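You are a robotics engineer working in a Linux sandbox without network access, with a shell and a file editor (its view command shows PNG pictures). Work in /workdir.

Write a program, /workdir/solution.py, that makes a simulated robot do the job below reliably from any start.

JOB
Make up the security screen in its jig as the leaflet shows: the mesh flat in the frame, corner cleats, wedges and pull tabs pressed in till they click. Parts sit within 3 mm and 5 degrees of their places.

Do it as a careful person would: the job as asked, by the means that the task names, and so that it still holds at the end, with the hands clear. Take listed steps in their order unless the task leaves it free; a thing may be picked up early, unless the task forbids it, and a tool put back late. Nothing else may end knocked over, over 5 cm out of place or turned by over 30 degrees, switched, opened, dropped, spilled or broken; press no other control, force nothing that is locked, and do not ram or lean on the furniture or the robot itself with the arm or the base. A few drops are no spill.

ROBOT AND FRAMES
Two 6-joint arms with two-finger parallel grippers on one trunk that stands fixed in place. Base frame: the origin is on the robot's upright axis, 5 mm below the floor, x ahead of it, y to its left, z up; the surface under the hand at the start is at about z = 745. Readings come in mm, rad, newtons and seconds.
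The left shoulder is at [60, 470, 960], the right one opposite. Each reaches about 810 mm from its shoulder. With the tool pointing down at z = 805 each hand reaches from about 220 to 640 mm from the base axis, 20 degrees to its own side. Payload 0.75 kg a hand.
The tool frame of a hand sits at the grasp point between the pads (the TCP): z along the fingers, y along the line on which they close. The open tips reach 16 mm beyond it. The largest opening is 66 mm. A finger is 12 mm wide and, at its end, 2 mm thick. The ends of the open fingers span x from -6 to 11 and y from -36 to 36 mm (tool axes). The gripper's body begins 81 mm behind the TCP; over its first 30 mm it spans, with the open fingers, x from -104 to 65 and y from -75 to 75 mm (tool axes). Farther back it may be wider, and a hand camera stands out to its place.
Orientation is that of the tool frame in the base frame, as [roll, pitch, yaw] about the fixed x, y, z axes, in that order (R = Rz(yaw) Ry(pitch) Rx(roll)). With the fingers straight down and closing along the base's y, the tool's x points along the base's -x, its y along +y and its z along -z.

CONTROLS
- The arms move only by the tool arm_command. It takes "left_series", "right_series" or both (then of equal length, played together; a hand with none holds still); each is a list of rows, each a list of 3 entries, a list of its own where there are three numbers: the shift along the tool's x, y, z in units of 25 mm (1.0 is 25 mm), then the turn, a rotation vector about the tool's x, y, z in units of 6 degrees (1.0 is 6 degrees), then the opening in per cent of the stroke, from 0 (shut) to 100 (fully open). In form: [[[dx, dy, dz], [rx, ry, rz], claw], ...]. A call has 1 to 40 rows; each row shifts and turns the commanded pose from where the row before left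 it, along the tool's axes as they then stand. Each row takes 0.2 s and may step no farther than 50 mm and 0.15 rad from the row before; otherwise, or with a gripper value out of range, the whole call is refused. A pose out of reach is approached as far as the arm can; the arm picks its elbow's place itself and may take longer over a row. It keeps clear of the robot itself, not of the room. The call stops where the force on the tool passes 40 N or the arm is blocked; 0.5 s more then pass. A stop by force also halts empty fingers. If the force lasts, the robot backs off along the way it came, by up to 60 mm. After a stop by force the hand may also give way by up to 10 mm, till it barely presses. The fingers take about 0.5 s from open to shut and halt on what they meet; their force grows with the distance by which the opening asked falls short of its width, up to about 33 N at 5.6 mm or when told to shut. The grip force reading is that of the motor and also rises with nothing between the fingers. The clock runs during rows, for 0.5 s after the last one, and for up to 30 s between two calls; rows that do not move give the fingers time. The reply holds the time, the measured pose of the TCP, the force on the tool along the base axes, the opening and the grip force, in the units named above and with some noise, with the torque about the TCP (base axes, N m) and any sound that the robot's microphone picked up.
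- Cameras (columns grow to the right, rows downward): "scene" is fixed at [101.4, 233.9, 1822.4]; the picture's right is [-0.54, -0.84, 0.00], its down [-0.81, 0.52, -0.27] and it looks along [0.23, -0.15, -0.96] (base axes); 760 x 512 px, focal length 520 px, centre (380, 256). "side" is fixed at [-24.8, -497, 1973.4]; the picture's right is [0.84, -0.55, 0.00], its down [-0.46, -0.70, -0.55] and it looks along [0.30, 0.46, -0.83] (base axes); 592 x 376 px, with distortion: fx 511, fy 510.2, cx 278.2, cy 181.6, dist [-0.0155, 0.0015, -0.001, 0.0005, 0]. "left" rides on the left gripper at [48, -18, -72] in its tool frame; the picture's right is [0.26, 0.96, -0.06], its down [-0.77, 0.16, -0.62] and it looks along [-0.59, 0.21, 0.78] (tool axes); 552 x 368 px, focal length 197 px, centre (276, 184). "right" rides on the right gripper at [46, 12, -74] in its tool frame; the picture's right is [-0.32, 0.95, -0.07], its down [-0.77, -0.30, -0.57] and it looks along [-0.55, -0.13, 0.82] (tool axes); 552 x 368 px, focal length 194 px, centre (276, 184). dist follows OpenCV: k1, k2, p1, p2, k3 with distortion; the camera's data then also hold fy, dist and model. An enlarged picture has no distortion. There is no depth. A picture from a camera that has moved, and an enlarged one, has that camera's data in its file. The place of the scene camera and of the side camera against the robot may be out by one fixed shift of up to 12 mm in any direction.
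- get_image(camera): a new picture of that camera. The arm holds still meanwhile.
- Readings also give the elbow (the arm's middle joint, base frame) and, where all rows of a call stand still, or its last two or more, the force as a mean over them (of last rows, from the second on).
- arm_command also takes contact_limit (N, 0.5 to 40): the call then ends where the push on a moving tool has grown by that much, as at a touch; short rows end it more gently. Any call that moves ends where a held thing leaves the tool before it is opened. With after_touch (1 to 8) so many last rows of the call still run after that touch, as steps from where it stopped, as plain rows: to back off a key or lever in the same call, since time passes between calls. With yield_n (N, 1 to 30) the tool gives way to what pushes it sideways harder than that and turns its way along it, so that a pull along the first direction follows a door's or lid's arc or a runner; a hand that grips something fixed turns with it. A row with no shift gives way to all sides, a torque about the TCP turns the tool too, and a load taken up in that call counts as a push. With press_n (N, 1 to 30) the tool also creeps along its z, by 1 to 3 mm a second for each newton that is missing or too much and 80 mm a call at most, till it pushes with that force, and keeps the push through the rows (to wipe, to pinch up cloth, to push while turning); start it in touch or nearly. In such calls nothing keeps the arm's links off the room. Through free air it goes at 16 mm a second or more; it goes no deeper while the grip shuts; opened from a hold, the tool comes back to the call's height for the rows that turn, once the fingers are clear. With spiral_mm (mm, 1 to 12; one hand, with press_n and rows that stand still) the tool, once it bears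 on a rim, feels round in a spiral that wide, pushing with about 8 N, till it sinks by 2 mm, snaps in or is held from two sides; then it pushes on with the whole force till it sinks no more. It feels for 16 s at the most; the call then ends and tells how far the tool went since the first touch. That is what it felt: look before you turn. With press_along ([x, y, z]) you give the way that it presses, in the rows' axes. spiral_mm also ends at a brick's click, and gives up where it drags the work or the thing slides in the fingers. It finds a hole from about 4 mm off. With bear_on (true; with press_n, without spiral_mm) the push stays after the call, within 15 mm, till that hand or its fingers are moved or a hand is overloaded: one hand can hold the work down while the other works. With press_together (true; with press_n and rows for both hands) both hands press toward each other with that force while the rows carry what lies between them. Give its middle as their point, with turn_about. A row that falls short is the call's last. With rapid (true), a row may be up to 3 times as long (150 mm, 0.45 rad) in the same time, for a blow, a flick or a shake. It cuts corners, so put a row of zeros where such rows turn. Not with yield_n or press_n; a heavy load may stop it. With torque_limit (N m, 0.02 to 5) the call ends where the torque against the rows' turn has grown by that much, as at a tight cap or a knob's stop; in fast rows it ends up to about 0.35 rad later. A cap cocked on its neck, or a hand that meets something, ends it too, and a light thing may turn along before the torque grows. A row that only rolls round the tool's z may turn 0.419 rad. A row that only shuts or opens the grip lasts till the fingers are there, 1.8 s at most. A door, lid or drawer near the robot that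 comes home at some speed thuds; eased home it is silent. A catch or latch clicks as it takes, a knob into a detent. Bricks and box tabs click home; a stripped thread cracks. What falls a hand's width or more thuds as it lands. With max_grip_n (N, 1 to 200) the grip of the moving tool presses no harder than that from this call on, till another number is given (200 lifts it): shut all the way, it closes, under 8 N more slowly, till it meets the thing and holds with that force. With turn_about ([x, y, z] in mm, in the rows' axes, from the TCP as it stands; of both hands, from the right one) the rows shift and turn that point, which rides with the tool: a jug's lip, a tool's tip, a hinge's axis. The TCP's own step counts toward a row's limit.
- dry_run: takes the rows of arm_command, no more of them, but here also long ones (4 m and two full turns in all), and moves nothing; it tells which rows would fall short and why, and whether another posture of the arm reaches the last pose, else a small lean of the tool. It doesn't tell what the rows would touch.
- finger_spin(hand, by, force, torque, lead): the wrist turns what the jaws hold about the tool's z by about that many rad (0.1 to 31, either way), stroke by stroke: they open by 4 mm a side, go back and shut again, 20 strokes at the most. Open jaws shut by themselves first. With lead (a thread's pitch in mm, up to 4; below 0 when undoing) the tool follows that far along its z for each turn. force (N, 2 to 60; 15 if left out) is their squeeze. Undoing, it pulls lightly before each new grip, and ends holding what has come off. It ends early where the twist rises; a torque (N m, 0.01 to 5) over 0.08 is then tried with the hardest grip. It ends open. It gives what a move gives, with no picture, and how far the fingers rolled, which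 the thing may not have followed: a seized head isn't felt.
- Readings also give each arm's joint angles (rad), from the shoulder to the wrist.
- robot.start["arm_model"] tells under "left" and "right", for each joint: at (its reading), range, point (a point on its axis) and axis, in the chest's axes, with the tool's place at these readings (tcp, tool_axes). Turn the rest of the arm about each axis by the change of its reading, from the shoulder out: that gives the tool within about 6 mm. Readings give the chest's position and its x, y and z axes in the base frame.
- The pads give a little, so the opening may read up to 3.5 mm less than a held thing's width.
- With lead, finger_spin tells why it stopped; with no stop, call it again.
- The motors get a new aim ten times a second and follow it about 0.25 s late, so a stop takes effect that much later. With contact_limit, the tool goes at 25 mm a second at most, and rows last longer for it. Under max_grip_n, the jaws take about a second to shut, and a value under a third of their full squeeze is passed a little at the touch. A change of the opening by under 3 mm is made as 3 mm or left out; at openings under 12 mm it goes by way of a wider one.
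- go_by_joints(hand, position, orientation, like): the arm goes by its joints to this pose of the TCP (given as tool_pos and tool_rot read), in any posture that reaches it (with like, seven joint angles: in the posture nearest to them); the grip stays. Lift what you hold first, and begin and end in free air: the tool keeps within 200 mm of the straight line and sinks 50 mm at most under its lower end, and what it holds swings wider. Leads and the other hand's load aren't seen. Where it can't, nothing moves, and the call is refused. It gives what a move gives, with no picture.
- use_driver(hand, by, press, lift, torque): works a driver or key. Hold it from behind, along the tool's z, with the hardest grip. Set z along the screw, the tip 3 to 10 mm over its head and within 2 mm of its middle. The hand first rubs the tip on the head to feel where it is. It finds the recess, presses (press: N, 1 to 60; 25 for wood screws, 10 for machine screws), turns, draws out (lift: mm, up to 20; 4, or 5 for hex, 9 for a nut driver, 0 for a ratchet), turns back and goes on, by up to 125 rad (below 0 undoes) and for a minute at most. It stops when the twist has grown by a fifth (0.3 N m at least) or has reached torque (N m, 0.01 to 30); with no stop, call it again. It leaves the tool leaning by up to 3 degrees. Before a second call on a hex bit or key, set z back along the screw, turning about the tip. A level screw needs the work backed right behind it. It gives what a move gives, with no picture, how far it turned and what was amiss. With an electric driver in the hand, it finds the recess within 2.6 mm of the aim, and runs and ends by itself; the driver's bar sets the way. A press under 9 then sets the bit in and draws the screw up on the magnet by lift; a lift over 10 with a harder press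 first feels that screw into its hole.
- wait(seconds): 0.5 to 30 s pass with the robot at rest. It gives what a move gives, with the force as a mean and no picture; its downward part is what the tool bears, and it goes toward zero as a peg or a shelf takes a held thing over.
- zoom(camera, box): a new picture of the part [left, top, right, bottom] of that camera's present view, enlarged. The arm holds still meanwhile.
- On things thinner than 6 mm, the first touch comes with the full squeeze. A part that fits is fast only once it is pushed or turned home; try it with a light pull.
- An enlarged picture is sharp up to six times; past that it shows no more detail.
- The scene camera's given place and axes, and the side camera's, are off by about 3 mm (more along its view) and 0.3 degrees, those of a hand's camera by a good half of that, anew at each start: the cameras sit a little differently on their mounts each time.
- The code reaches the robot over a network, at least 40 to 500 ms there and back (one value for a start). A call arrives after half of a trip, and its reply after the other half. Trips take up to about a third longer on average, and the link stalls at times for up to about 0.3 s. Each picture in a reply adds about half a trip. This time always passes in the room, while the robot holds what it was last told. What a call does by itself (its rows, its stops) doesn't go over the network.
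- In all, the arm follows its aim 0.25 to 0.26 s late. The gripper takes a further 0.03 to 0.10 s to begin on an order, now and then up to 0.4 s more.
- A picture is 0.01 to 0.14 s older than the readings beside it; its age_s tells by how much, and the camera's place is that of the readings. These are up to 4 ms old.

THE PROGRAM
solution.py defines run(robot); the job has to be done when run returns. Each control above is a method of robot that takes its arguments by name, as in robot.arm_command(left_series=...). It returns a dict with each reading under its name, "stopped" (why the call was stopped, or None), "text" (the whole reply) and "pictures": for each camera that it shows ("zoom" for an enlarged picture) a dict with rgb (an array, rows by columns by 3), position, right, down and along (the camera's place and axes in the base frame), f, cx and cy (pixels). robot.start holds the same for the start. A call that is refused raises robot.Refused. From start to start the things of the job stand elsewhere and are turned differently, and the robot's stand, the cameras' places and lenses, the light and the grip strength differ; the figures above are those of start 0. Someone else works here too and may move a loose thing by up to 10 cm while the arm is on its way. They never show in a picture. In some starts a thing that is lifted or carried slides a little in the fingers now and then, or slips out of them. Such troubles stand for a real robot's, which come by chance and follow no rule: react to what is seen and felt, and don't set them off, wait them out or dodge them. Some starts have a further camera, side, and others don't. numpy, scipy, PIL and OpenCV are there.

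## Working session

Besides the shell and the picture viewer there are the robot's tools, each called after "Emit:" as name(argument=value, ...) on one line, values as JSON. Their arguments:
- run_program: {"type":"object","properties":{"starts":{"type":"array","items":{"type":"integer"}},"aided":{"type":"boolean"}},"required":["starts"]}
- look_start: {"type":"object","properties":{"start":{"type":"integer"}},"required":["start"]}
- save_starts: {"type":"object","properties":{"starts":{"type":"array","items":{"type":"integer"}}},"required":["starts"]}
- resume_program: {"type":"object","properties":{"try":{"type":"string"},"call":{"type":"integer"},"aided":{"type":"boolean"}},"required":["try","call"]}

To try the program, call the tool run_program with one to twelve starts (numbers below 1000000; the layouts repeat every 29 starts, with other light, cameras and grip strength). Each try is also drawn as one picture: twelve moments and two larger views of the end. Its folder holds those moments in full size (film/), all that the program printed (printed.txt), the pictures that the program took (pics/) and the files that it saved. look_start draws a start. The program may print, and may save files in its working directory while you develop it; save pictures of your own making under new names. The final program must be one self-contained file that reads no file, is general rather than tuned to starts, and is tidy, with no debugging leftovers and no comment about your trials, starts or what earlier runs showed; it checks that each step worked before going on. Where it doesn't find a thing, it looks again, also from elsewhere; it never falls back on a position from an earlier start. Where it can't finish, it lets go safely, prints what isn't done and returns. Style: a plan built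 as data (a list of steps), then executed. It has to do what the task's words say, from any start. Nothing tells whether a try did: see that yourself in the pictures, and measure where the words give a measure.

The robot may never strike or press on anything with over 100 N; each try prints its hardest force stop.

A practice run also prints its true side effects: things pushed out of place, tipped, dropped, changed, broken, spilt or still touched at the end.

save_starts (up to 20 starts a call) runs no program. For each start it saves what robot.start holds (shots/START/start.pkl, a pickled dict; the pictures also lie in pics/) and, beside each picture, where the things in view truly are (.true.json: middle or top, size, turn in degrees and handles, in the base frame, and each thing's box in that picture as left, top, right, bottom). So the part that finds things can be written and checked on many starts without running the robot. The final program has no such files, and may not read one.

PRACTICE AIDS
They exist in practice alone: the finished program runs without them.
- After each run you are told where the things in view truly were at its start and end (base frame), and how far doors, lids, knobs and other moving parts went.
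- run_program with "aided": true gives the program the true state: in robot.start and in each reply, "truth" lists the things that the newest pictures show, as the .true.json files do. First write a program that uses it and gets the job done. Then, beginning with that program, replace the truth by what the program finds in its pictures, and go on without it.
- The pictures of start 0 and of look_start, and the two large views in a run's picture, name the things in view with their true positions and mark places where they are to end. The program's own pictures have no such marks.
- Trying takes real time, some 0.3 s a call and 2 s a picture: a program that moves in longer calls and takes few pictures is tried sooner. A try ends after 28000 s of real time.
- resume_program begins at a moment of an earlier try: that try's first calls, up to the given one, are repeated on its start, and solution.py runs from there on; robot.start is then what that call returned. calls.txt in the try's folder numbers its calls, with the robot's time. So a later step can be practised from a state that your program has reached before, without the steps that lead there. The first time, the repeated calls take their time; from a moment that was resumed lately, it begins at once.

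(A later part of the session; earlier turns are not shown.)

```bash
cd /workdir && cat dev/dbg.py dev/mid.py dev/rec.py && cat tools/show.py tools/ed.py && ls
```

```text
import pickle,os
np.set_printoptions(linewidth=200,suppress=True,precision=1)
def note(*a): LOG.append(('note',' '.join(str(x) for x in a)))
def tw(a,b,about=None):
    t=twist_between(a,b,about); return np.r_[t[:3],t[3:]/DEG]
_arr=Arm.arrive
def arrive(s,pose,*a,**k):
    _arr(s,pose,*a,**k); LOG.append(('move','arrive %s lag %s'%(tw(pose,s.pose),((joints_of(s.side,s.aim)-s.joints)*1000).round().astype(int))))
Arm.arrive=arrive
_gl=Arm.glide
def glide(s,step,*a,**k):
    p=shift(step)@s.pose; r=_gl(s,step,*a,**k); LOG.append(('move','glide %s err %s'%(step,tw(p,s.pose)))); return r
Arm.glide=glide
def save_state(f):
    b=f.bench
    A=[({k:v for k,v in vars(a).items() if k not in('robot','calibration','load')},vars(a.calibration),a in f.parked,a in f.calibrated) for a in f.arms]
    T=[{**vars(t),'kind':t.kind.name} for t in b.things]
    LOG.append(('state',pickle.dumps((A,T,(b.footprints,np.packbits(b.beyond_table),b.earlier.tones.astype('f2')),b.scale,{k:v.pose for k,v in b.fixtures.items()}))))
def load_state(f,blob):
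    A,T,fp,s,F=pickle.loads(blob)
    b=f.bench
    if isinstance(fp,tuple):
        fp,bt,tn=fp; b.beyond_table=np.unpackbits(bt).reshape(Plan.SIZE)>0; b.earlier=Plan.__new__(Plan); b.earlier.tones=tn.astype('f4')
    b.footprints=fp; b.scale=s; b.kinds=part_kinds(s)
    b.fixtures.update({k:Body({'jig':Shape(jig_solids(),s),'leaflet':Shape(leaflet_solids()),'rest':Shape(rest_solids())}[k],v) for k,v in F.items() if k in('jig','leaflet','rest')})
    b.things=[]
    for d in T:
        t=Thing(None,None,None); vars(t).update(d); t.kind=b.kinds[t.kind]; b.things.append(t)
    for a,(v,c,p,k) in zip(f.arms,A):
        vars(a).update(v); vars(a.calibration).update(c)
        if p: f.parked.add(a)
        if k: f.calibrated.add(a)
RESUME=[]; LAST=99
_co=Fitter.carry_out; _init=Fitter.__init__
def init(f,robot):
    _init(f,robot); f.skip=0
    if robot.start['time']>1:
        for run_ in RESUME:
            t=None
            for l in pickle.load(open('/workdir/runs/%s/log.pkl'%run_,'rb')):
                if l[0]=='call' and isinstance(l[4],dict): t,n=l[4].get('time'),l[1]
                if l[0]=='state' and t and abs(t-robot.start['time'])<.15 and not f.skip: load_state(f,l[1]); f.skip=sum(t.seated for t in f.bench.things); robot.n=n
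        assert f.skip,'no state'
def carry_out(f,step):
    k=[s.title for s in PLAN].index(step.title)
    if k<f.skip or k>LAST: return
    note('STEP',k,step.title); _co(f,step); save_state(f)
Fitter.carry_out=carry_out; Fitter.__init__=init
def logged(cls,name,fmt):
    old=getattr(cls,name)
    def new(s,*a,**k):
        try: r=old(s,*a,**k)
        except Trouble as e: note('  !',name,e); raise
        note('  ',name,fmt(s,r,*a)); return r
    setattr(cls,name,new)
def seat_of(f): return f.bench.jig@shift((f.bench.scale-1)*f.step.place[:3,3])@f.step.place
def off(f,t):
    g=nearest_alike(t,seat_of(f)); return tw(np.eye(4),inv(g)@t.pose,t.kind.shape.middle)
def gtxt(m): return '%s cost %.1f at %s z %s'%(m.arm.side,m.cost,apply(m.grip.pose,TIP),np.degrees(np.arcsin(m.grip.pose[:2,2])).round())
for n in ('seat','spread'): logged(Fitter,n,lambda f,r,m:'%s off %s click %s'%(gtxt(m),off(f,m.thing),m.thing.clicked))
for n in ('relay','haul','tumble','rescue'): logged(Fitter,n,lambda f,r,m:'%s to %s'%(gtxt(m),m.thing.middle))
logged(Fitter,'pick',lambda f,r,m:'w %.1f in hand %s'%(m.arm.width,tw(np.eye(4),m.grip.pose@m.arm.load_in_tool,apply(m.grip.pose,TIP))))
logged(Fitter,'touch',lambda f,r,*a:'%.1f'%r)
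logged(Fitter,'lower',lambda f,r,m,*a:'%s'%tw(np.eye(4),inv(m.goal)@m.arm.pose@m.arm.load_in_tool,m.thing.kind.shape.middle))
logged(Fitter,'inspect',lambda f,r,a,t:'%s'%off(f,t))
logged(Fitter,'watch_sheet',lambda f,r,t:'%s %s'%(off(f,t),np.array(misfit(t,seat_of(f)))))
logged(Fitter,'survey',lambda f,r,*a:' '.join('%s%.1f%s%s'%(''.join(w[0] for w in t.kind.name.split())+'?'*bool(t.unclear),t.merit,t.middle.round().astype(int),'' if t.pose[2,2]>.95 else '/%d'%np.degrees(np.arccos(t.pose[2,2]))) for t in f.bench.things if not t.seated and t.kind.name==f.step.kind))
logged(Arm,'press',lambda a,r,F:'%s %s'%(F,r))
def true_of(t):
    for l in LOG[::-1]:
        if l[0]=='call' and isinstance(l[4],dict) and l[4].get('pictures'):
            T=[(np.linalg.norm(np.array(x['centre'])-t.middle),k,x) for k,x in enumerate(l[4].get('truth',[])) if t.kind.name.split()[-1] in x['name'] and 'board' not in x['name'] and 'rest' not in x['name']]
            if not T: return ''
            x=min(T)[2]; return 'TRUE d%s tilt %d vs %.0f'%((np.array(x['centre'])-t.middle).round().astype(int),x['tilt'],np.degrees(np.arccos(min(1,t.pose[2,2]))))
logged(Fitter,'watch_load',lambda f,r,a,*x:true_of(a.load))
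logged(Fitter,'review',lambda f,r,a,t,s:'%s %s %s'%(r,off(f,t),true_of(t)))
def init(f,robot):
    n=0
    for l in pickle.load(open('/workdir/runs/%s/log.pkl'%MID[0],'rb')):
        if l[0]=='start': robot.start={**robot.start,'pictures':{k:{**p,'rgb':cv2.imdecode(p['rgb'],1)} for k,p in l[1]['pictures'].items()}}; first={**l[1],'pictures':robot.start['pictures']}
        if l[0]=='call': n=l[1]
        if l[0]=='state' and n<=MID[1]: blob=l[1]
    now,robot.start=robot.start,first; _init(f,robot)
    load_state(f,blob); f.skip=sum(t.seated for t in f.bench.things); robot.n=MID[1]; f.parked=set(); f.calibrated=set(f.arms)
    for a in f.arms: a.note(now); a.lose_aim()
Fitter.__init__=init
import pickle,traceback,time
CAP=1700
SIDE=open('side.bin','w+b')
class Lazy:
    def __init__(s,b): SIDE.seek(0,2); s.a,s.n=SIDE.tell(),len(b); SIDE.write(b.tobytes())
    def __reduce__(s): SIDE.seek(s.a); return np.frombuffer,(SIDE.read(s.n),'u1')
_run=run; _match=match; LOG=[]
SHAPES={}; LASTPIC=[0]; _vi=View.__init__; _wo=View.woven
def vinit(s,*a,**k): _vi(s,*a,**k); s.n=LASTPIC[0]; s.wov=None
def woven(s,*a): v=_wo(s,*a); v.wov=a; return v
View.__init__=vinit; View.woven=woven; _si=Shape.__init__
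def sinit(s,solids,scale=1.0): _si(s,solids,scale); s.key=len(SHAPES); SHAPES[s.key]=([tuple(x) for x in solids],scale)
Shape.__init__=sinit; LOG.append(('shapes',SHAPES))
def match(sights,bodies,pivot,doubt):
    m=_match(sights,bodies,pivot,doubt); t=twist_between(np.eye(4),m.motion,pivot); B=lambda bs:[(b.shape.key,b.pose.astype('f4')) for b in bs]
    who=[f.name for f in traceback.extract_stack()[:-1] if f.name not in('new','<genexpr>')]
    LOG.append(('match','.'.join(who[-2:]),m.share,m.count,t,([(v.n,v.wov,v.pose.copy(),B(o)) for v,o in sights],B(bodies),np.array(pivot),doubt.copy()),m.score)); return m
class Rec:
    def __init__(s,r): s.r=r; s.start=r.start; s.Refused=r.Refused; s.n=0; LOG.append(('start',s.strip(r.start)))
    def strip(s,r):
        d=dict(r)
        if d.get('pictures'): d['pictures']={k:{a:(Lazy(cv2.imencode('.png',np.asarray(b))[1]) if a=='rgb' else b) for a,b in p.items()} for k,p in d['pictures'].items()}
        return d
    def __getattr__(s,name):
        def call(**k):
            if s.n>CAP: raise SystemExit('call cap')
            s.n+=1; LASTPIC[0]=s.n; who=[f.name for f in traceback.extract_stack()[-10:-1]]
            try: r=getattr(s.r,name)(**k)
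            except s.r.Refused as e: LOG.append(('call',s.n,name,k,str(e),who)); raise
            LOG.append(('call',s.n,name,k,s.strip(r),who)); return r
        return call
def run(robot):
    try: _run(Rec(robot))
    except Exception: print('CRASH',traceback.format_exc(limit=-2)[-420:])
    finally:
        with open('log.pkl','wb') as fh: p=pickle.Pickler(fh); p.fast=True; p.dump(LOG)
        SIDE.truncate(0)

_print=print
def print(*a):
    LOG.append(('note','PRINT '+' '.join(map(str,a))))
    if re.match('CRASH|FAILED|Giving|Not done|The screen',str(a[0])): _print(*a)
import pickle,sys,numpy as np,glob
np.set_printoptions(linewidth=200,suppress=True,precision=1)
L=pickle.load(open(glob.glob('/workdir/runs/%s*/log.pkl'%sys.argv[1])[0] if '_' not in sys.argv[1] else '/workdir/runs/%s/log.pkl'%sys.argv[1],'rb')); a,b=(int(x) for x in (sys.argv[2:4] or (0,99999))); n=0; mode=sys.argv[4] if len(sys.argv)>4 else 'nm'
for l in L:
    if l[0]=='call': n=l[1]
    if not a<=n<=b: continue
    if l[0]=='note' and 'n' in mode or l[0]=='move' and 'v' in mode: print(n,l[1])
    if l[0]=='state' and 's' in mode: print(n,'state')
    if l[0]=='match' and 'm' in mode: print(n,'  ',l[1],'%.2f/%d'%l[2:4],np.r_[l[4][:3],np.degrees(l[4][3:])])
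    if l[0]=='call':
        r=l[4]
        if isinstance(r,str): print(n,'REFUSED',l[2],r); continue
        extra=[t for t in r['text'].split('\n') if not t.startswith(('left_','right_','chest','time','stops so far','left joints allow','right joints allow'))] if l[2] in('arm_command','go_by_joints') else []
        if extra or r.get('stopped'): print(n,l[2],r.get('stopped'),extra)
        if 'c' in mode and l[2]=='arm_command':
            h='left' if 'left_series' in l[3] else 'right'; print(n,'.'.join(l[5][-4:-1]),h[0],len(l[3][h+'_series']),r['time'],r[h+'_tool_pos'],'F',r[h+'_force'],'w',r[h+'_grip_width'])
def sub(f,a,b):
    f='/workdir/src/'+f if '/' not in f else f
    s=open(f).read(); assert s.count(a)==1,(f,s.count(a),a); open(f,'w').write(s.replace(a,b))
def between(f,a,b,new):
    f='/workdir/src/'+f if '/' not in f else f
    s=open(f).read(); assert s.count(a)==1,(f,s.count(a),a); i=s.index(a); j=s.index(b,i+1) if b else len(s); open(f,'w').write(s[:i]+new+s[j:])
dev
pics
runs
shots
side.bin
solution.py
src
start0
tools
```

```bash
cd /workdir && python3 tools/show.py 033_start193 0 400 n | cut -c1-210 | head -120
```

```text
0 STEP 0 far long bar
44    survey lb1.7[513 426 749] lb1.5[593 261 749]
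63    watch_load TRUE d[-1 -2  4] tilt 0 vs 0
63    pick w 33.5 in hand [ 0.7 -0.1  0.5  0.   0.4  0.1]
65    watch_load TRUE d[ 0 -2  4] tilt 0 vs 0
67    watch_load TRUE d[ 0 -1  4] tilt 0 vs 0
70    lower [ 1.3  0.3  0.4 -0.2 -0.  -0.1]
72    relay left cost 13.7 at [ 0. 17.  2.] z [0. 0.] to [444.7 146.3 748.6]
92   ! pick the long bar was missed by the fingers
92   ! seat the long bar was missed by the fingers
92 PRINT far long bar: the long bar was missed by the fingers
120    survey lb1.5[593 261 749] lb1.2[465 149 749]
133   ! pick the long bar was missed by the fingers
133   ! seat the long bar was missed by the fingers
133 PRINT far long bar: the long bar was missed by the fingers
140    survey lb1.6[595 261 749] lb1.4[480 151 749]
150    watch_load TRUE d[ 0 -2  4] tilt 1 vs 0
150    pick w 33.5 in hand [-1.4 -0.2  0.2 -0.2  0.4  0. ]
152    watch_load TRUE d[ 0 -1  4] tilt 1 vs 0
154    watch_load TRUE d[ 1 -2  4] tilt 0 vs 0
155    lower [ 0.7 -0.5 -0.3 -0.2 -0.2 -0.3]
157    relay left cost 17.9 at [-18.9  17.    2.9] z [10.  0.] to [445.5 145.7 748.6]
170   ! pick the long bar was missed by the fingers
170   ! seat the long bar was missed by the fingers
170 PRINT far long bar: the long bar was missed by the fingers
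198    survey lb1.6[595 261 749] lb1.1[454 153 749]
205   ! pick the long bar lies otherwise than it seemed to
205   ! seat the long bar lies otherwise than it seemed to
205 PRINT far long bar: the long bar lies otherwise than it seemed to
209    survey lb1.6[595 261 749] lb1.4[456 147 755]/21
218 arm_command stopped in row 4 (left hand): the held thing left the tool; the commanded pose is now the measured one ['stopped in row 4 (left hand): the held thing left the tool; the commanded pose is now the
218   ! pick the long bar slipped out of the fingers
218   ! relay the long bar slipped out of the fingers
218 PRINT far long bar: the long bar slipped out of the fingers
236    survey lb1.6[595 261 749] lb1.1[461 151 749]
248   ! pick the long bar was missed by the fingers
248   ! seat the long bar was missed by the fingers
248 PRINT far long bar: the long bar was missed by the fingers
266    survey lb1.6[596 261 749] lb1.3[480 150 749]
277    watch_load TRUE d[ 0 -3  3] tilt 1 vs 0
277    pick w 33.5 in hand [ 0.2  0.1 -0.7  0.5 -0.2 -0.6]
279    watch_load TRUE d[ 1 -3  3] tilt 1 vs 0
282    watch_load TRUE d[ 0 -3  4] tilt 0 vs 0
283    lower [-1.2 -0.1  0.2  0.2 -0.1  0.3]
285    relay left cost 20.3 at [-18.9  17.    4.9] z [-35.   0.] to [505.3  -6.2 766.4]
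298    watch_load TRUE d[ 0 -3  3] tilt 0 vs 0
298    pick w 33.5 in hand [-0.2 -0.4  2.2 -0.1  0.3  0.1]
300    watch_load TRUE d[-1 -3  3] tilt 32 vs 32
305    watch_load TRUE d[-1 -3  3] tilt 33 vs 33
308    lower [  3.3  -2.6  12.1 -34.3  -0.7  -0.6]
310    press 6.0 False
311    watch_load TRUE d[-1 -3  4] tilt 35 vs 34
314    review True [  0.2   1.    7.6 -25.9   0.6   1.4] TRUE d[9 2 0] tilt 13 vs 26
314    seat right cost 16.3 at [-35.9  17.    3.7] z [20.  0.] off [  0.2   1.    7.6 -25.9   0.6   1.4] click False
316   ! pick the right arm does not reach that far
316   ! seat the right arm does not reach that far
316 PRINT far long bar: the right arm does not reach that far
335    survey lb1.6[648 -42 768]/21 lb1.7[606 260 749]
349    watch_load TRUE d[-1 -4  4] tilt 17 vs 27
349    pick w 34.3 in hand [ 3.9 -0.6 -2.9 -7.7 -0.4  0.7]
351    watch_load TRUE d[-1 -3  3] tilt 10 vs 1
353    watch_load TRUE d[ 0 -3  3] tilt 9 vs 0
356    lower [ 2.2 -1.9  2.3 -0.1 -0.6 -0.2]
358    relay right cost 22.3 at [-35.9  17.    7. ] z [ 20. -10.] to [492.3  -3.1 766.4]
366    watch_load TRUE d[ 0 -3  4] tilt 1 vs 0
366    pick w 33.5 in hand [-0.4 -0.3  1.2  0.3  0.  -0.6]
368    watch_load TRUE d[ 0 -4  4] tilt 27 vs 27
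373    watch_load TRUE d[ 0 -3  4] tilt 28 vs 28
376    lower [  2.5  -1.2   9.  -28.9  -0.4   0. ]
378    press 6.0 False
379    watch_load TRUE d[ 0 -3  4] tilt 29 vs 29
382    review True [  0.2   2.3   4.9 -24.7   0.9  -0.3] TRUE d[ 6 -1  2] tilt 12 vs 25
382    seat right cost 15.6 at [-35.9  17.    3.7] z [20.  0.] off [  0.2   2.3   4.9 -24.7   0.9  -0.3] click False
384    inspect [  0.3   2.    4.2 -26.2   0.8  -0.4]
384 PRINT far long bar: no hand can take the long bar as it lies
```

```bash
cd /workdir && sed -n 1,130p src/b_shape.py
```

```text
# ---------------------------------------------------------------- solid models

# A solid is a convex body through rings of equally many points; its edges may be rounded.
Solid = namedtuple('Solid', 'rings colour rounding', defaults=(0.0,))
Body = namedtuple('Body', 'shape pose')

GREY, YELLOW, BROWN, GREEN = (120, 120, 118), (215, 180, 105), (190, 140, 80), (48, 92, 60)
WHITE, DARK, BLACK = (225, 222, 210), (58, 58, 56), (44, 44, 44)


def block(xs, ys, zs, colour, rounding=0.0, top=None, foot=None):
    """A box; top and foot give the width and height of a chamfer there."""
    (x0, x1), (y0, y1), (z0, z1) = sorted(xs), sorted(ys), zs
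    levels = [(z0, foot[0]), (z0 + foot[1], 0)] if foot else [(z0, 0)]
    levels += [(z1 - top[1], 0), (z1, top[0])] if top else [(z1, 0)]
    return Solid([[(x0 + d, y0 + d, z), (x1 - d, y0 + d, z), (x1 - d, y1 - d, z), (x0 + d, y1 - d, z)]
                  for z, d in levels], colour, rounding)


def faces_and_edges(rings):
    """The planes of a convex solid, and its edges with the normals of the two faces beside each."""
    count, sides = rings.shape[:2]
    following = np.roll(rings, -1, 1)
    walls = np.cross(following[1:] - rings[:-1], rings[1:] - following[:-1]).reshape(-1, 3)
    lids = [np.cross(ring[1] - ring[0], ring[2] - ring[0]) for ring in (rings[0], rings[-1])]
    anchors = np.vstack([rings[:-1].reshape(-1, 3), rings[0, 0], rings[-1, 0]])
    normals = unit(np.vstack([walls, lids]))
    normals *= np.sign(((anchors - rings.mean((0, 1))) * normals).sum(1))[:, None]
    edges = []
    for level, i in itertools.product(range(count), range(sides)):
        below = (level - 1) * sides + i if level else -2
        above = level * sides + i if level < count - 1 else -1
        edges.append((rings[level, i], following[level, i], normals[below], normals[above]))
        if level < count - 1:
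            beside = level * sides + (i - 1) % sides
            edges.append((rings[level, i], rings[level + 1, i], normals[beside], normals[above]))
    return np.c_[normals, (normals * anchors).sum(1)], edges


class Shape:
    """A union of solids, with points sampled along their edges."""
    SPACING = 1.2

    def __init__(self, solids, scale=1.0):
        planes, rows, corners = [], [], []
        for solid in solids:
            rings = np.array(solid.rings, float) * scale
            faces, edges = faces_and_edges(rings)
            planes.append(faces)
            corners.append(rings.reshape(-1, 3))
            for a, b, first, second in edges:
                count = max(1, round(np.linalg.norm(b - a) / self.SPACING))
                points = a + np.outer((np.arange(count) + 0.5) / count, b - a)
                rows.append(np.c_[points, np.tile(np.r_[unit(b - a), first, second, solid.rounding], (count, 1))])
        most = max(len(faces) for faces in planes)
        planes = np.array([faces[np.arange(most) % len(faces)] for faces in planes])
        self.normals, self.offsets = planes[..., :3], planes[..., 3]
        self.colours = np.array([solid.colour for solid in solids], float)
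        self.lows, self.highs = (np.array([pick(c, axis=0) for c in corners]) for pick in (np.min, np.max))
        self.corners = np.vstack(corners)
        self.low, self.high = self.corners.min(0), self.corners.max(0)
        self.middle = (self.low + self.high) / 2
        self.radius = np.linalg.norm(self.high - self.low) / 2
        rows = np.vstack(rows)
        self.points, self.tangents, self.first, self.second = np.split(rows[:, :12], 4, axis=1)
        self.rounding = rows[:, 12]
        self.rank = np.arange(len(rows)) * 0.6180339887 % 1
        self.probes = np.vstack([self.corners, self.points[self.rank < 0.2]])

    def distance(self, points, within=30.0):
        """About how far the points lie outside the shape, up to a limit; below zero inside."""
        result = np.full(len(points), within)
        near = np.flatnonzero(((points > self.low - within) & (points < self.high + within)).all(1))
        if len(near):
            heights = (points[near] @ self.normals.reshape(-1, 3).T).reshape(-1, *self.offsets.shape)
            result[near] = np.minimum((heights - self.offsets).max(2).min(1), within)
        return result

    def cast(self, eye, rays):
        """For the rays that hit the shape: their numbers, lengths, and the normals and colours they meet."""
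        rays = np.where(np.abs(rays) < 1e-9, 1e-9, rays)

        def passes(low, high, directions):
            a, b = (low - eye) / directions, (high - eye) / directions
            return np.maximum(np.minimum(a, b).max(-1), 0) <= np.maximum(a, b).min(-1)

        near = np.flatnonzero(passes(self.low, self.high, rays))
        ray, solid = np.nonzero(passes(self.lows, self.highs, rays[near, None]))
        ray = near[ray]
        rate = np.einsum('nkj,nj->nk', self.normals[solid], rays[ray])
        rate = np.where(np.abs(rate) < 1e-12, 1e-12, rate)
        crossing = (self.offsets - self.normals @ eye)[solid] / rate
        entries = np.where(rate < 0, crossing, -np.inf)
        length = entries.max(1)
        hits = np.flatnonzero((length > 0) & (length < np.where(rate > 0, crossing, np.inf).min(1)))
        hits = hits[np.argsort(length[hits])]
        hits = hits[np.unique(ray[hits], return_index=True)[1]]
        return ray[hits], length[hits], self.normals[solid[hits], entries[hits].argmax(1)], self.colours[solid[hits]]


def gap(body, others, within=30.0):
    """About how far a body is from the nearest of the others, up to a limit."""
    least = within
    for other in others:
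        motion = inv(other.pose) @ body.pose
        spacing = np.linalg.norm(apply(motion, body.shape.middle) - other.shape.middle)
        if spacing < body.shape.radius + other.shape.radius + within:
            least = min(least, other.shape.distance(apply(motion, body.shape.probes), within).min(),
                        body.shape.distance(apply(inv(motion), other.shape.probes), within).min())
    return least


SIDES = (1, -1)
QUARTERS = tuple(itertools.product(SIDES, SIDES))
FRAME_LONG, FRAME_SHORT = 120.0, 90.0
BAR_WIDTH, BAR_HEIGHT, BAR_FLOOR, BAR_LEDGE = 36.0, 14.0, 6.0, 11.4
PLATE, STOP_HEIGHT, REST_HEIGHT, BOARD_FLOOR = 12.0, 6.8, 26.5, 9.0
MESH_LONG, MESH_SHORT, WIRE_PITCH = 90.0, 60.0, 60 / 23


def jig_solids():
    """Origin in the middle of the plate's top, x along the long bars."""
    solids = [block((-140, 140), (-110, 110), (-PLATE, 0), YELLOW, 1.5)]
    stops = (((120.4, 134.4), (44.4, 104.4)), ((74.4, 122.4), (90.4, 104.4)), ((58, 83.6), (28, 53.6)))
    for (a, b), (xs, ys) in itertools.product(QUARTERS, stops):
        solids.append(block(np.multiply(a, xs), np.multiply(b, ys), (0, STOP_HEIGHT), BROWN, top=(2, 3)))
    return solids


def bar_solids(half, pocket):
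```

```bash
cd /workdir && sed -n 130,215p src/b_shape.py && python3 tools/show.py 033_start192 0 330 n | cut -c1-180 | grep -v watch_load | head -70
```

```text
def bar_solids(half, pocket):
    """Origin under the middle of the outer wall, y inward."""
    steps = (0, 2.4, 14.8, 20.9, 27.3, 29.3, BAR_WIDTH)
    heights = (BAR_HEIGHT, BAR_FLOOR, BAR_HEIGHT, BAR_FLOOR, BAR_HEIGHT, BAR_LEDGE)
    solids = [Solid([[(end * (half - 0.35 - y), y, z) for y, z in ((a, 0), (b, 0), (b, h), (a, h))]
                     for end in SIDES], GREEN) for a, b, h in zip(steps, steps[1:], heights)]
    ribs = [block((end * 13.3, end * 19), (2.4, 14.8), (BAR_FLOOR, BAR_HEIGHT), GREEN) for end in SIDES]
    return solids + ribs * pocket


def cleat_solids():
    """Origin under the outer corner, the legs along x and y."""
    head, plug = ((0.3, 48.3), (0.3, 15.2)), ((2.7, 47.3), (2.7, 14.5))
    return ([block(*head[::way], (7.8, 15.6), WHITE, 1.0) for way in SIDES]
            + [block(*plug[::way], (0, 7.8), WHITE, foot=(1.2, 1.8)) for way in SIDES])


def wedge_solids(half, tongue):
    """Origin under the middle of the tongue, x along it."""
    return [block((-half, half), (-8, 8), (7, 15), DARK, 1.5),
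            block((-tongue, tongue), (-3, 3), (0, 7), DARK, foot=(1.1, 1.4))]


def tab_solids():
    """Origin under the middle of the plug, x along it."""
    return [block((-13, 13), (-5.8, 5.8), (0, 7.8), DARK, foot=(1.2, 1.8)),
            block((-16, 16), (-6.7, 6.7), (7.8, 12), DARK, 0.9),
            block((-13, 13), (-3.5, 3.5), (12, 28.6), DARK, 2.0)]


def mesh_solids():
    return [block((-MESH_LONG, MESH_LONG), (-MESH_SHORT, MESH_SHORT), (0, 2), DARK)]


def rest_solids():
    """The room that the rest takes up under the mesh, however it is turned."""
    rest = block((-51, 51), (-29, 29), (0, REST_HEIGHT - 3), BROWN)
    return [Solid(apply(turn(angle * DEG * Z), rest.rings), BROWN) for angle in (-30, 0, 30)]


def board_solids():
    """Origin under the middle of the wedge board, x along its four grooves."""
    walls = (-78, -66.3, -59.7, -24.3, -17.7, 17.7, 24.3, 59.7, 66.3, 78)
    return ([block((-70, 70), (-78, 78), (0, BOARD_FLOOR), YELLOW)]
            + [block((-70, 70), ys, (BOARD_FLOOR, 16), YELLOW) for ys in zip(walls[::2], walls[1::2])])


TIP, HAND_CAMERA = np.array([3.4, 0.0, 15.4]), np.array([47.0, 0.0, -73.0])
FINGER_SECTIONS = ((15.4, -1.3, 8.6, -0.1, 0.7), (-30, -16.3, 17.9, 3.6, 20.5), (-62, -30, 26, 5, 36))


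@functools.lru_cache(maxsize=200)
def finger_shape(opening, sections=FINGER_SECTIONS):
    """Both fingers in the tool frame."""
    solids = []
    for side in SIDES:
        rings = [[(x, side * (opening / 2 + y), z) for x, y in ((x0, y0), (x1, y0), (x1, y1), (x0, y1))]
                 for z, x0, x1, y0, y1 in sections]
        solids += [Solid(pair, BLACK) for pair in zip(rings, rings[1:])]
    return Shape(solids)


@functools.lru_cache(maxsize=200)
def jaws_shape(opening):
    """The fingers together with the room between them."""
    rings = [[(x, side * (opening / 2 + y), z) for x, side in ((x0, -1), (x1, -1), (x1, 1), (x0, 1))]
             for z, x0, x1, _, y in FINGER_SECTIONS]
    return Shape([Solid(pair, BLACK) for pair in zip(rings, rings[1:])])


GRIPPER = Shape([block((-104, 65), (-75, 75), (-111, -81), BLACK), block((-60, 60), (-60, 60), (-230, -111), BLACK),
                 block((28, 68), (-42, 42), (-81, -60), BLACK)])


def trunk_solids():
    """The robot's plinth, and the room that each arm keeps free round its own foot."""
    ring = [97 * turn(k * np.pi / 4 * Z)[:3, 0] for k in range(8)]
    feet = [Solid([shoulder + ring + z * Z for z in (-220, 40)], BLACK) for shoulder in SHOULDERS.values()]
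    return [block((-100, 160), (-590, 590), (740, 800), BLACK), *feet]


def leaflet_solids():
    """Origin under the middle of the lower edge; it leans back along y."""
    return [Solid([[(x, 0, 0), (x, 155, 270), (x, 220, 0)] for x in (-225, 225)], WHITE)]


0 STEP 0 far long bar
34    survey lb1.6[676 377 749] lb1.8[543 299 749]
47   ! pick the left arm does not reach that far
47   ! seat the left arm does not reach that far
47 PRINT far long bar: the left arm does not reach that far
51    survey lb1.6[676 377 749] lb1.8[544 299 749]
60    pick w 34.2 in hand [ 1.2 -0.   0.4 -0.5 -0.1 -0. ]
66    lower [ 1.3  1.  -0.2  0.2 -0.2  0. ]
68    relay left cost 10.0 at [ 0.  17.4  2.9] z [-10.   0.] to [458.6  25.8 766.9]
90    pick w 34.2 in hand [-0.3  0.3  2.7 -0.4 -0.7 -1.3]
106    lower [  2.4  -1.1   6.  -28.4   4.7  -0.7]
108    press 6.0 False
112    review True [ 0.2 -3.5  0.2  0.3  0.1  0.4] TRUE d[9 0 7] tilt 12 vs 0
112    seat right cost 6.4 at [-36.7  17.4   4.9] z [35.  0.] off [ 0.2 -3.5  0.2  0.3  0.1  0.4] click False
123    pick w 34.4 in hand [ -0.7   2.    4.9 -21.8   1.2  -0.5]
132    lower [ -1.5  -0.2   5.9 -20.7   0.7   0.3]
134    press 6.0 False
138    review True [-0.5 -0.7 -0.6  0.3  0.4  0.8] TRUE d[ 9 -5  7] tilt 11 vs 0
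138    seat left cost 9.1 at [36.7 17.4 11.7] z [-28. -22.] off [-0.5 -0.7 -0.6  0.3  0.4  0.8] click False
138 STEP 1 near long bar
140    survey lb1.6[676 377 749]
151    pick w 34.4 in hand [-1.4  0.1 -2.4 -2.  -0.2  0.3]
167    lower [-0.6 -0.2  0.2  0.3 -0.4  0. ]
169    press 6.0 False
173    review True [-0.1 -0.5  0.3  0.2  0.  -0. ] TRUE d[ 9 -2  2] tilt 0 vs 0
173    seat left cost 2.6 at [-19.3  17.4   6.2] z [28. -5.] off [-0.1 -0.5  0.3  0.2  0.  -0. ] click False
173 STEP 2 left short bar
175    survey sb1.7[398 281 749] sb1.7[490 236 749]
186    pick w 34.0 in hand [ 1.5 -0.1  1.   0.5 -0.  -0.1]
201    lower [ 0.  -0.8  0.6  0.3  0.2 -0.3]
207    press 6.0 False
211    review True [ 0.7  0.2  0.2 -0.1 -0.  -0.1] TRUE d[ 8 -3  2] tilt 0 vs 0
211    seat left cost 0.2 at [ 0.  17.4  3.7] z [-20.   0.] off [ 0.7  0.2  0.2 -0.1 -0.  -0.1] click False
211 STEP 3 right short bar
213    survey sb1.7[490 236 749]
222    pick w 34.0 in hand [ 0.8 -0.1  1.4  0.3 -0.2 -0.3]
231    lower [ 0.7 -1.   0.1 -0.2  0.  -0.1]
233    relay left cost 3.6 at [ 0.  17.4  2.9] z [-10.   0.] to [461.1  40.5 773.9]
244    pick w 34.0 in hand [ 0.9  0.3  0.9  0.2 -0.1 -0. ]
250    lower [-0.2 -0.9  0.4 -0.3  0.3 -0. ]
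256    press 6.0 False
260    review True [-0.8  0.5  0.2 -0.1 -0.   0.1] TRUE d[ 9 -3  2] tilt 0 vs 0
260    seat right cost 0.4 at [ 0.  17.4  4.3] z [28.  0.] off [-0.8  0.5  0.2 -0.1 -0.   0.1] click False
260 STEP 4 far left cleat
262    survey c1.9[388 -44 750] c1.9[351 202 750] c1.8[401 434 750] c1.9[351 112 750]
274    pick w 13.1 in hand [ 3.5 -0.   1.7 -0.1 -1.4  0.2]
280    lower [-0.  -0.5  0.5  0.1 -0.   0. ]
282    press 6.0 False
289    press 30.0 False
293    review True [-0.1 -0.4 -0.1  0.   0.  -0. ] TRUE d[ 8 -3  4] tilt 3 vs 0
293    seat left cost 0.5 at [24.1  7.5 11.7] z [-28.   0.] off [-0.1 -0.4 -0.1  0.   0.  -0. ] click False
303    touch 1.2
307 arm_command None ['heard: snap']
308    press 30.0 True
309 STEP 5 far right cleat
311    survey c1.9[388 -44 750] c1.8[401 434 750] c1.9[351 112 750]
321    pick w 12.9 in hand [ 0.8  0.2  1.2 -0.  -0.2  0. ]
326    lower [-0.5 -0.2  0.1  0.  -0.1 -0.3]
328    relay right cost 2.7 at [24.1  7.5  9.3] z [0. 0.] to [355.4 -79.6 749.5]
```

```bash
cd /workdir && python3 tools/show.py 033_start192 330 1700 n | cut -c1-170 | grep -v "watch_load\|survey" | awk '/STEP 9/{p=1} p' | head -150
```

```text
553 STEP 9 far long wedge
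567    pick w 14.2 in hand [ 3.4 -0.8  1.5  0.8 -3.  -1.3]
602    lower [-3.2  1.5  5.6 20.8  0.8 -0.2]
625    press 6.0 False
631    review True [-0.3 -1.   5.4  0.7  0.8 -0.2] TRUE d[10  1  1] tilt 2 vs 1
631    seat right cost 11.1 at [53.1  0.  11.4] z [-35.   0.] off [-0.3 -1.   5.4  0.7  0.8 -0.2] click False
642    pick w 15.0 in hand [-0.7 -1.2  4.1 13.9 -0.3 -0.1]
661    lower [ 0.7  0.2  1.3 12.7 -0.3  0.4]
687    press 6.0 False
693    review True [-2.3 -0.   3.9 -1.1  1.2  0.2] TRUE d[ 9 -5  1] tilt 0 vs 2
693    seat left cost 9.2 at [-53.1   0.   11.8] z [41. 11.] off [-2.3 -0.   3.9 -1.1  1.2  0.2] click False
702    pick w 14.2 in hand [-1.3 -0.7  1.5 14.  -0.   0.3]
713    lower [-0.4  0.5  1.3 10.3 -0.1  0. ]
735    press 6.0 False
741    review True [-0.   0.2  0.2  0.  -0.   0. ] TRUE d[ 8 -1  9] tilt 20 vs 0
741    seat left cost 9.4 at [-53.1   0.   11.8] z [41. 11.] off [-0.   0.2  0.2  0.  -0.   0. ] click False
747    touch 1.5
752 arm_command stopped in row 2 (left hand): the force on the tool passed its limit at 42 N (the readings are from after the stop); the commanded pose is now the measure
752    press 30.0 False
754    review False [ 0.  0. -0.  0.  0.  0.] TRUE d[ 5 -5  8] tilt 49 vs 0
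765    touch 6.6
772    press 33.0 False
774    review False [ 0.  0. -0.  0.  0.  0.] TRUE d[ 6 -3 10] tilt 90 vs 0
787    touch 8.2
791    press 36.0 False
793    review False [ 0.  0. -0.  0.  0.  0.] TRUE d[-8 -1  9] tilt 180 vs 0
793 PRINT far long wedge: the long wedge is not where it was put
810    touch 2.7
815    lower [-2.6 -1.9 -1.2  0.5 -0.5 -0. ]
821    rescue left cost 9.0 at [50. -0.  9.] z [-35.  10.] to [522.4 189.8 751.1]
830    pick w 4.6 in hand [ 0.3 -0.2  0.1  0.2 -0.5  0.2]
835    lower [-0.5 -0.1  0.3 -0.3 -0.   0.1]
845    tumble left cost 4.1 at [0.  0.  6.5] z [ 0. -0.] to [458.6 190.1 757.6]
849   ! pick the long wedge lies otherwise than it seemed to
849   ! seat the long wedge lies otherwise than it seemed to
849 PRINT far long wedge: the long wedge lies otherwise than it seemed to
863    pick w 14.2 in hand [-0.1  0.  -0.7  0.1  0.3 -0.1]
886    lower [  0.9   0.9   2.6 -15.9  -0.4   0.4]
905    press 6.0 False
911    review False [-0. -0. -0.  0.  0.  0.] TRUE d[ 6 -4  8] tilt 49 vs 0
911    seat right cost 11.3 at [-53.1   0.   11.4] z [35.  0.] off [-0. -0. -0.  0.  0.  0.] click False
920    touch 3.7
925 arm_command stopped in row 2 (left hand): the force on the tool passed its limit at 46 N (the readings are from after the stop); the commanded pose is now the measure
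925    press 30.0 False
927    review False [-0. -0. -0.  0.  0.  0.] TRUE d[ 0 -3  8] tilt 49 vs 0
936    touch 3.8
943    press 33.0 False
945    review False [-0. -0. -0.  0.  0.  0.] TRUE d[-2 -3  8] tilt 49 vs 0
952    touch -1.8
958 arm_command stopped in row 2 (left hand): the force on the tool passed its limit at 47 N (the readings are from after the stop); the commanded pose is now the measure
958    press 36.0 False
960    review False [-0. -0. -0.  0.  0.  0.] TRUE d[-12  -2  10] tilt 90 vs 0
972   ! pick the long wedge was missed by the fingers
972   ! seat the long wedge was missed by the fingers
972 PRINT far long wedge: the long wedge was missed by the fingers
987    touch 2.4
993    lower [ 5.2  1.1  7.9 -1.2 -0.3  0.2]
999    rescue left cost 8.9 at [-50.   -2.9   7.2] z [ 28. -60.] to [466.7 258.4 750.7]
1008    pick w 6.7 in hand [ 0.8  0.8  0.7 -0.5 -0.2 -0.3]
1015    lower [ 0.4  1.1 -0.7 -0.3  0.5  0.2]
1024    tumble left cost 10.7 at [ 0.   3.2 10.6] z [  0. -90.] to [444.7 266.9 754.3]
1036    pick w 14.4 in hand [  0.1  -1.6  -7.5 -13.7  -2.1   0.1]
1043    lower [-0.2  1.1  0.3 -0.3 -0.1 -0.1]
1045    relay left cost 17.6 at [-53.1   0.5   9.8] z [ 10. -14.] to [414.3 175.9 749.2]
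1056    pick w 14.2 in hand [-3.  -0.2 -0.4  0.1  0.8 -0.3]
1072    lower [ -0.4  -0.3   1.6 -13.2   0.3   0.4]
1091    press 6.0 False
1097    review True [ 0.4  0.4  5.7  1.8 -1.8  0. ] TRUE d[ 9 -3 -1] tilt 0 vs 2
1097    seat left cost 9.2 at [53.1  0.  11.4] z [-35.   0.] off [ 0.4  0.4  5.7  1.8 -1.8  0. ] click False
1106   ! pick the long wedge was missed by the fingers
1106   ! seat the long wedge was missed by the fingers
1106 PRINT far long wedge: the long wedge was missed by the fingers
1116    touch -0.1
1123    lower [ 9.2  3.9  5.9  0.1 -1.2  0. ]
1141    rescue right cost 12.3 at [-74.9   0.2   8.8] z [ 35. -15.] to [389.8 153.8 753.5]
1153    pick w 14.2 in hand [ 1.4 -0.1 -0.5  0.8 -0.7  1.3]
1178    lower [ 2.4  3.9  4.2 13.8 -0.7  0.1]
1196    press 6.0 False
1202    review True [-1.9  0.8  3.   0.3  0.8  0.1] TRUE d[ 8 -5  1] tilt 0 vs 1
1202    seat left cost 9.3 at [-53.1   0.   11.8] z [41.  0.] off [-1.9  0.8  3.   0.3  0.8  0.1] click False
1208    touch -2.0
1214    press 30.0 False
1216    review True [-1.3  1.3  3.9  0.8  0.7  0.2] TRUE d[ 7 -4  1] tilt 0 vs 1
1224    touch -1.9
1228 arm_command None ['heard: snap']
1229    press 33.0 True
1230 STEP 10 near long wedge
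1241    pick w 14.4 in hand [ -0.    1.2  -0.5 -13.8  -0.2  -0.6]
1253    lower [ 0.4 -0.4  0.3 -0.1 -0.5 -0. ]
1278    press 6.0 False
1283 arm_command None ['heard: snap']
1284    press 30.0 True
1286    seat left cost 7.1 at [-53.1   1.6  10.7] z [ 28. -12.] off [-0.8 -0.5 -0.9  2.2  0.3 -0.5] click True
1286 STEP 11 right short wedge
1299    pick w 14.4 in hand [-1.5  0.3  2.7  0.1  0.2  0.6]
1313    lower [ 1.8  0.2  1.   0.1 -0.7  0.1]
1331    press 6.0 False
1338    press 30.0 False
1342    review True [-0.1 -0.6  0.   0.   0.  -0. ] TRUE d[ 9 -3  4] tilt 0 vs 0
1342    seat right cost 0.2 at [11.6  0.  10.3] z [20.  0.] off [-0.1 -0.6  0.   0.   0.  -0. ] click False
1348    touch 1.2
1350 arm_command None ['heard: snap']
1351    press 30.0 True
1352 STEP 12 left short wedge
1367    pick w 14.4 in hand [ 0.6 -0.4  1.3 -0.2  0.2 -0.6]
1373    lower [ 0.2  0.7  1.9 -0.2 -0.  -0.1]
1375    relay right cost 2.7 at [11.6  0.   8.6] z [0. 0.] to [385.7 -65.2 749.2]
1386    pick w 14.2 in hand [ 0.9  0.1  2.5 -0.  -0.5 -0.2]
1395    lower [ 0.2  1.4  6.2 -0.1 -0.1 -0. ]
1416    press 6.0 False
1423    press 30.0 False
1427    review True [-0.   0.7  0.2 -0.   0.  -0.1] TRUE d[ 8 -3  4] tilt 0 vs 0
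1427    seat left cost 0.4 at [11.6  0.  10.9] z [28.  0.] off [-0.   0.7  0.2 -0.   0.  -0.1] click False
1434    touch 1.0
1435 arm_command None ['heard: snap']
1436    press 30.0 True
1437 STEP 13 left pull tab
1454    pick w 23.9 in hand [-0.   0.2 -1.2 -0.1  0.  -0. ]
1460    lower [ 0.6 -2.6 -1.   2.9 -0.   0.2]
1462    relay right cost 5.6 at [ 0.  -1.9 20.1] z [  0. -52.] to [432.6  10.6 767.4]
1470   ! pick the tab was missed by the fingers
1470   ! seat the tab was missed by the fingers
1470 PRINT left pull tab: the tab was missed by the fingers
1486    touch 0.5
1491    lower [ 1.5  0.4  0.8 -0.5 -0.7 -0.3]
1497    rescue left cost 5.3 at [0.  0.2 1.8] z [-0. -9.] to [356.7 -20.  756.7]
1509    pick w 4.6 in hand [ 0.   0.4  1.6 -0.1 -0.3  0.2]
1533    lower [-0.4  0.7  1.2  0.   0.4  0.1]
1535    press 6.0 False
1540 arm_command None ['heard: snap']
1541    press 30.0 True
1543    seat left cost 0.2 at [ 0.   0.  16.3] z [-10.   0.] off [-1.1  0.7 -1.1 -0.2  0.6  0.3] click True
1543 STEP 14 right pull tab
1557    pick w 23.9 in hand [ 0.1 -0.6 -1.4 -0.9 -0.3 -0.4]
1562    lower [-0.7 -0.1 -1.  -0.1 -0.2 -0.1]
1564    relay left cost 4.6 at [ 0.  -5.  22.5] z [  0. -90.] to [371.2  10.3 748.5]
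1577    pick w 23.9 in hand [-0.  -1.5  1.2  9.6 -0.5  0.3]
1583    lower [-1.  -3.5 -0.2 13.   0.2  0.2]
1585    relay left cost 2.8 at [ 0.  -2.2 20.1] z [  0. -57.] to [373.6   9.7 755.8]
1596    pick w 4.6 in hand [-0.4 -0.2  0.5  0.4  0.2  0. ]
1605    lower [ 0.4  0.1  1.4 -0.1  0.1 -0.1]
1607    press 6.0 False
1610 arm_command None ['heard: snap']
1611    press 30.0 True
1613    seat right cost 0.2 at [ 0.   0.  16.3] z [10.  0.] off [ 0.6  0.1  0.2  0.6  0.2 -0. ] click True
1616 PRINT The screen is made up.
```

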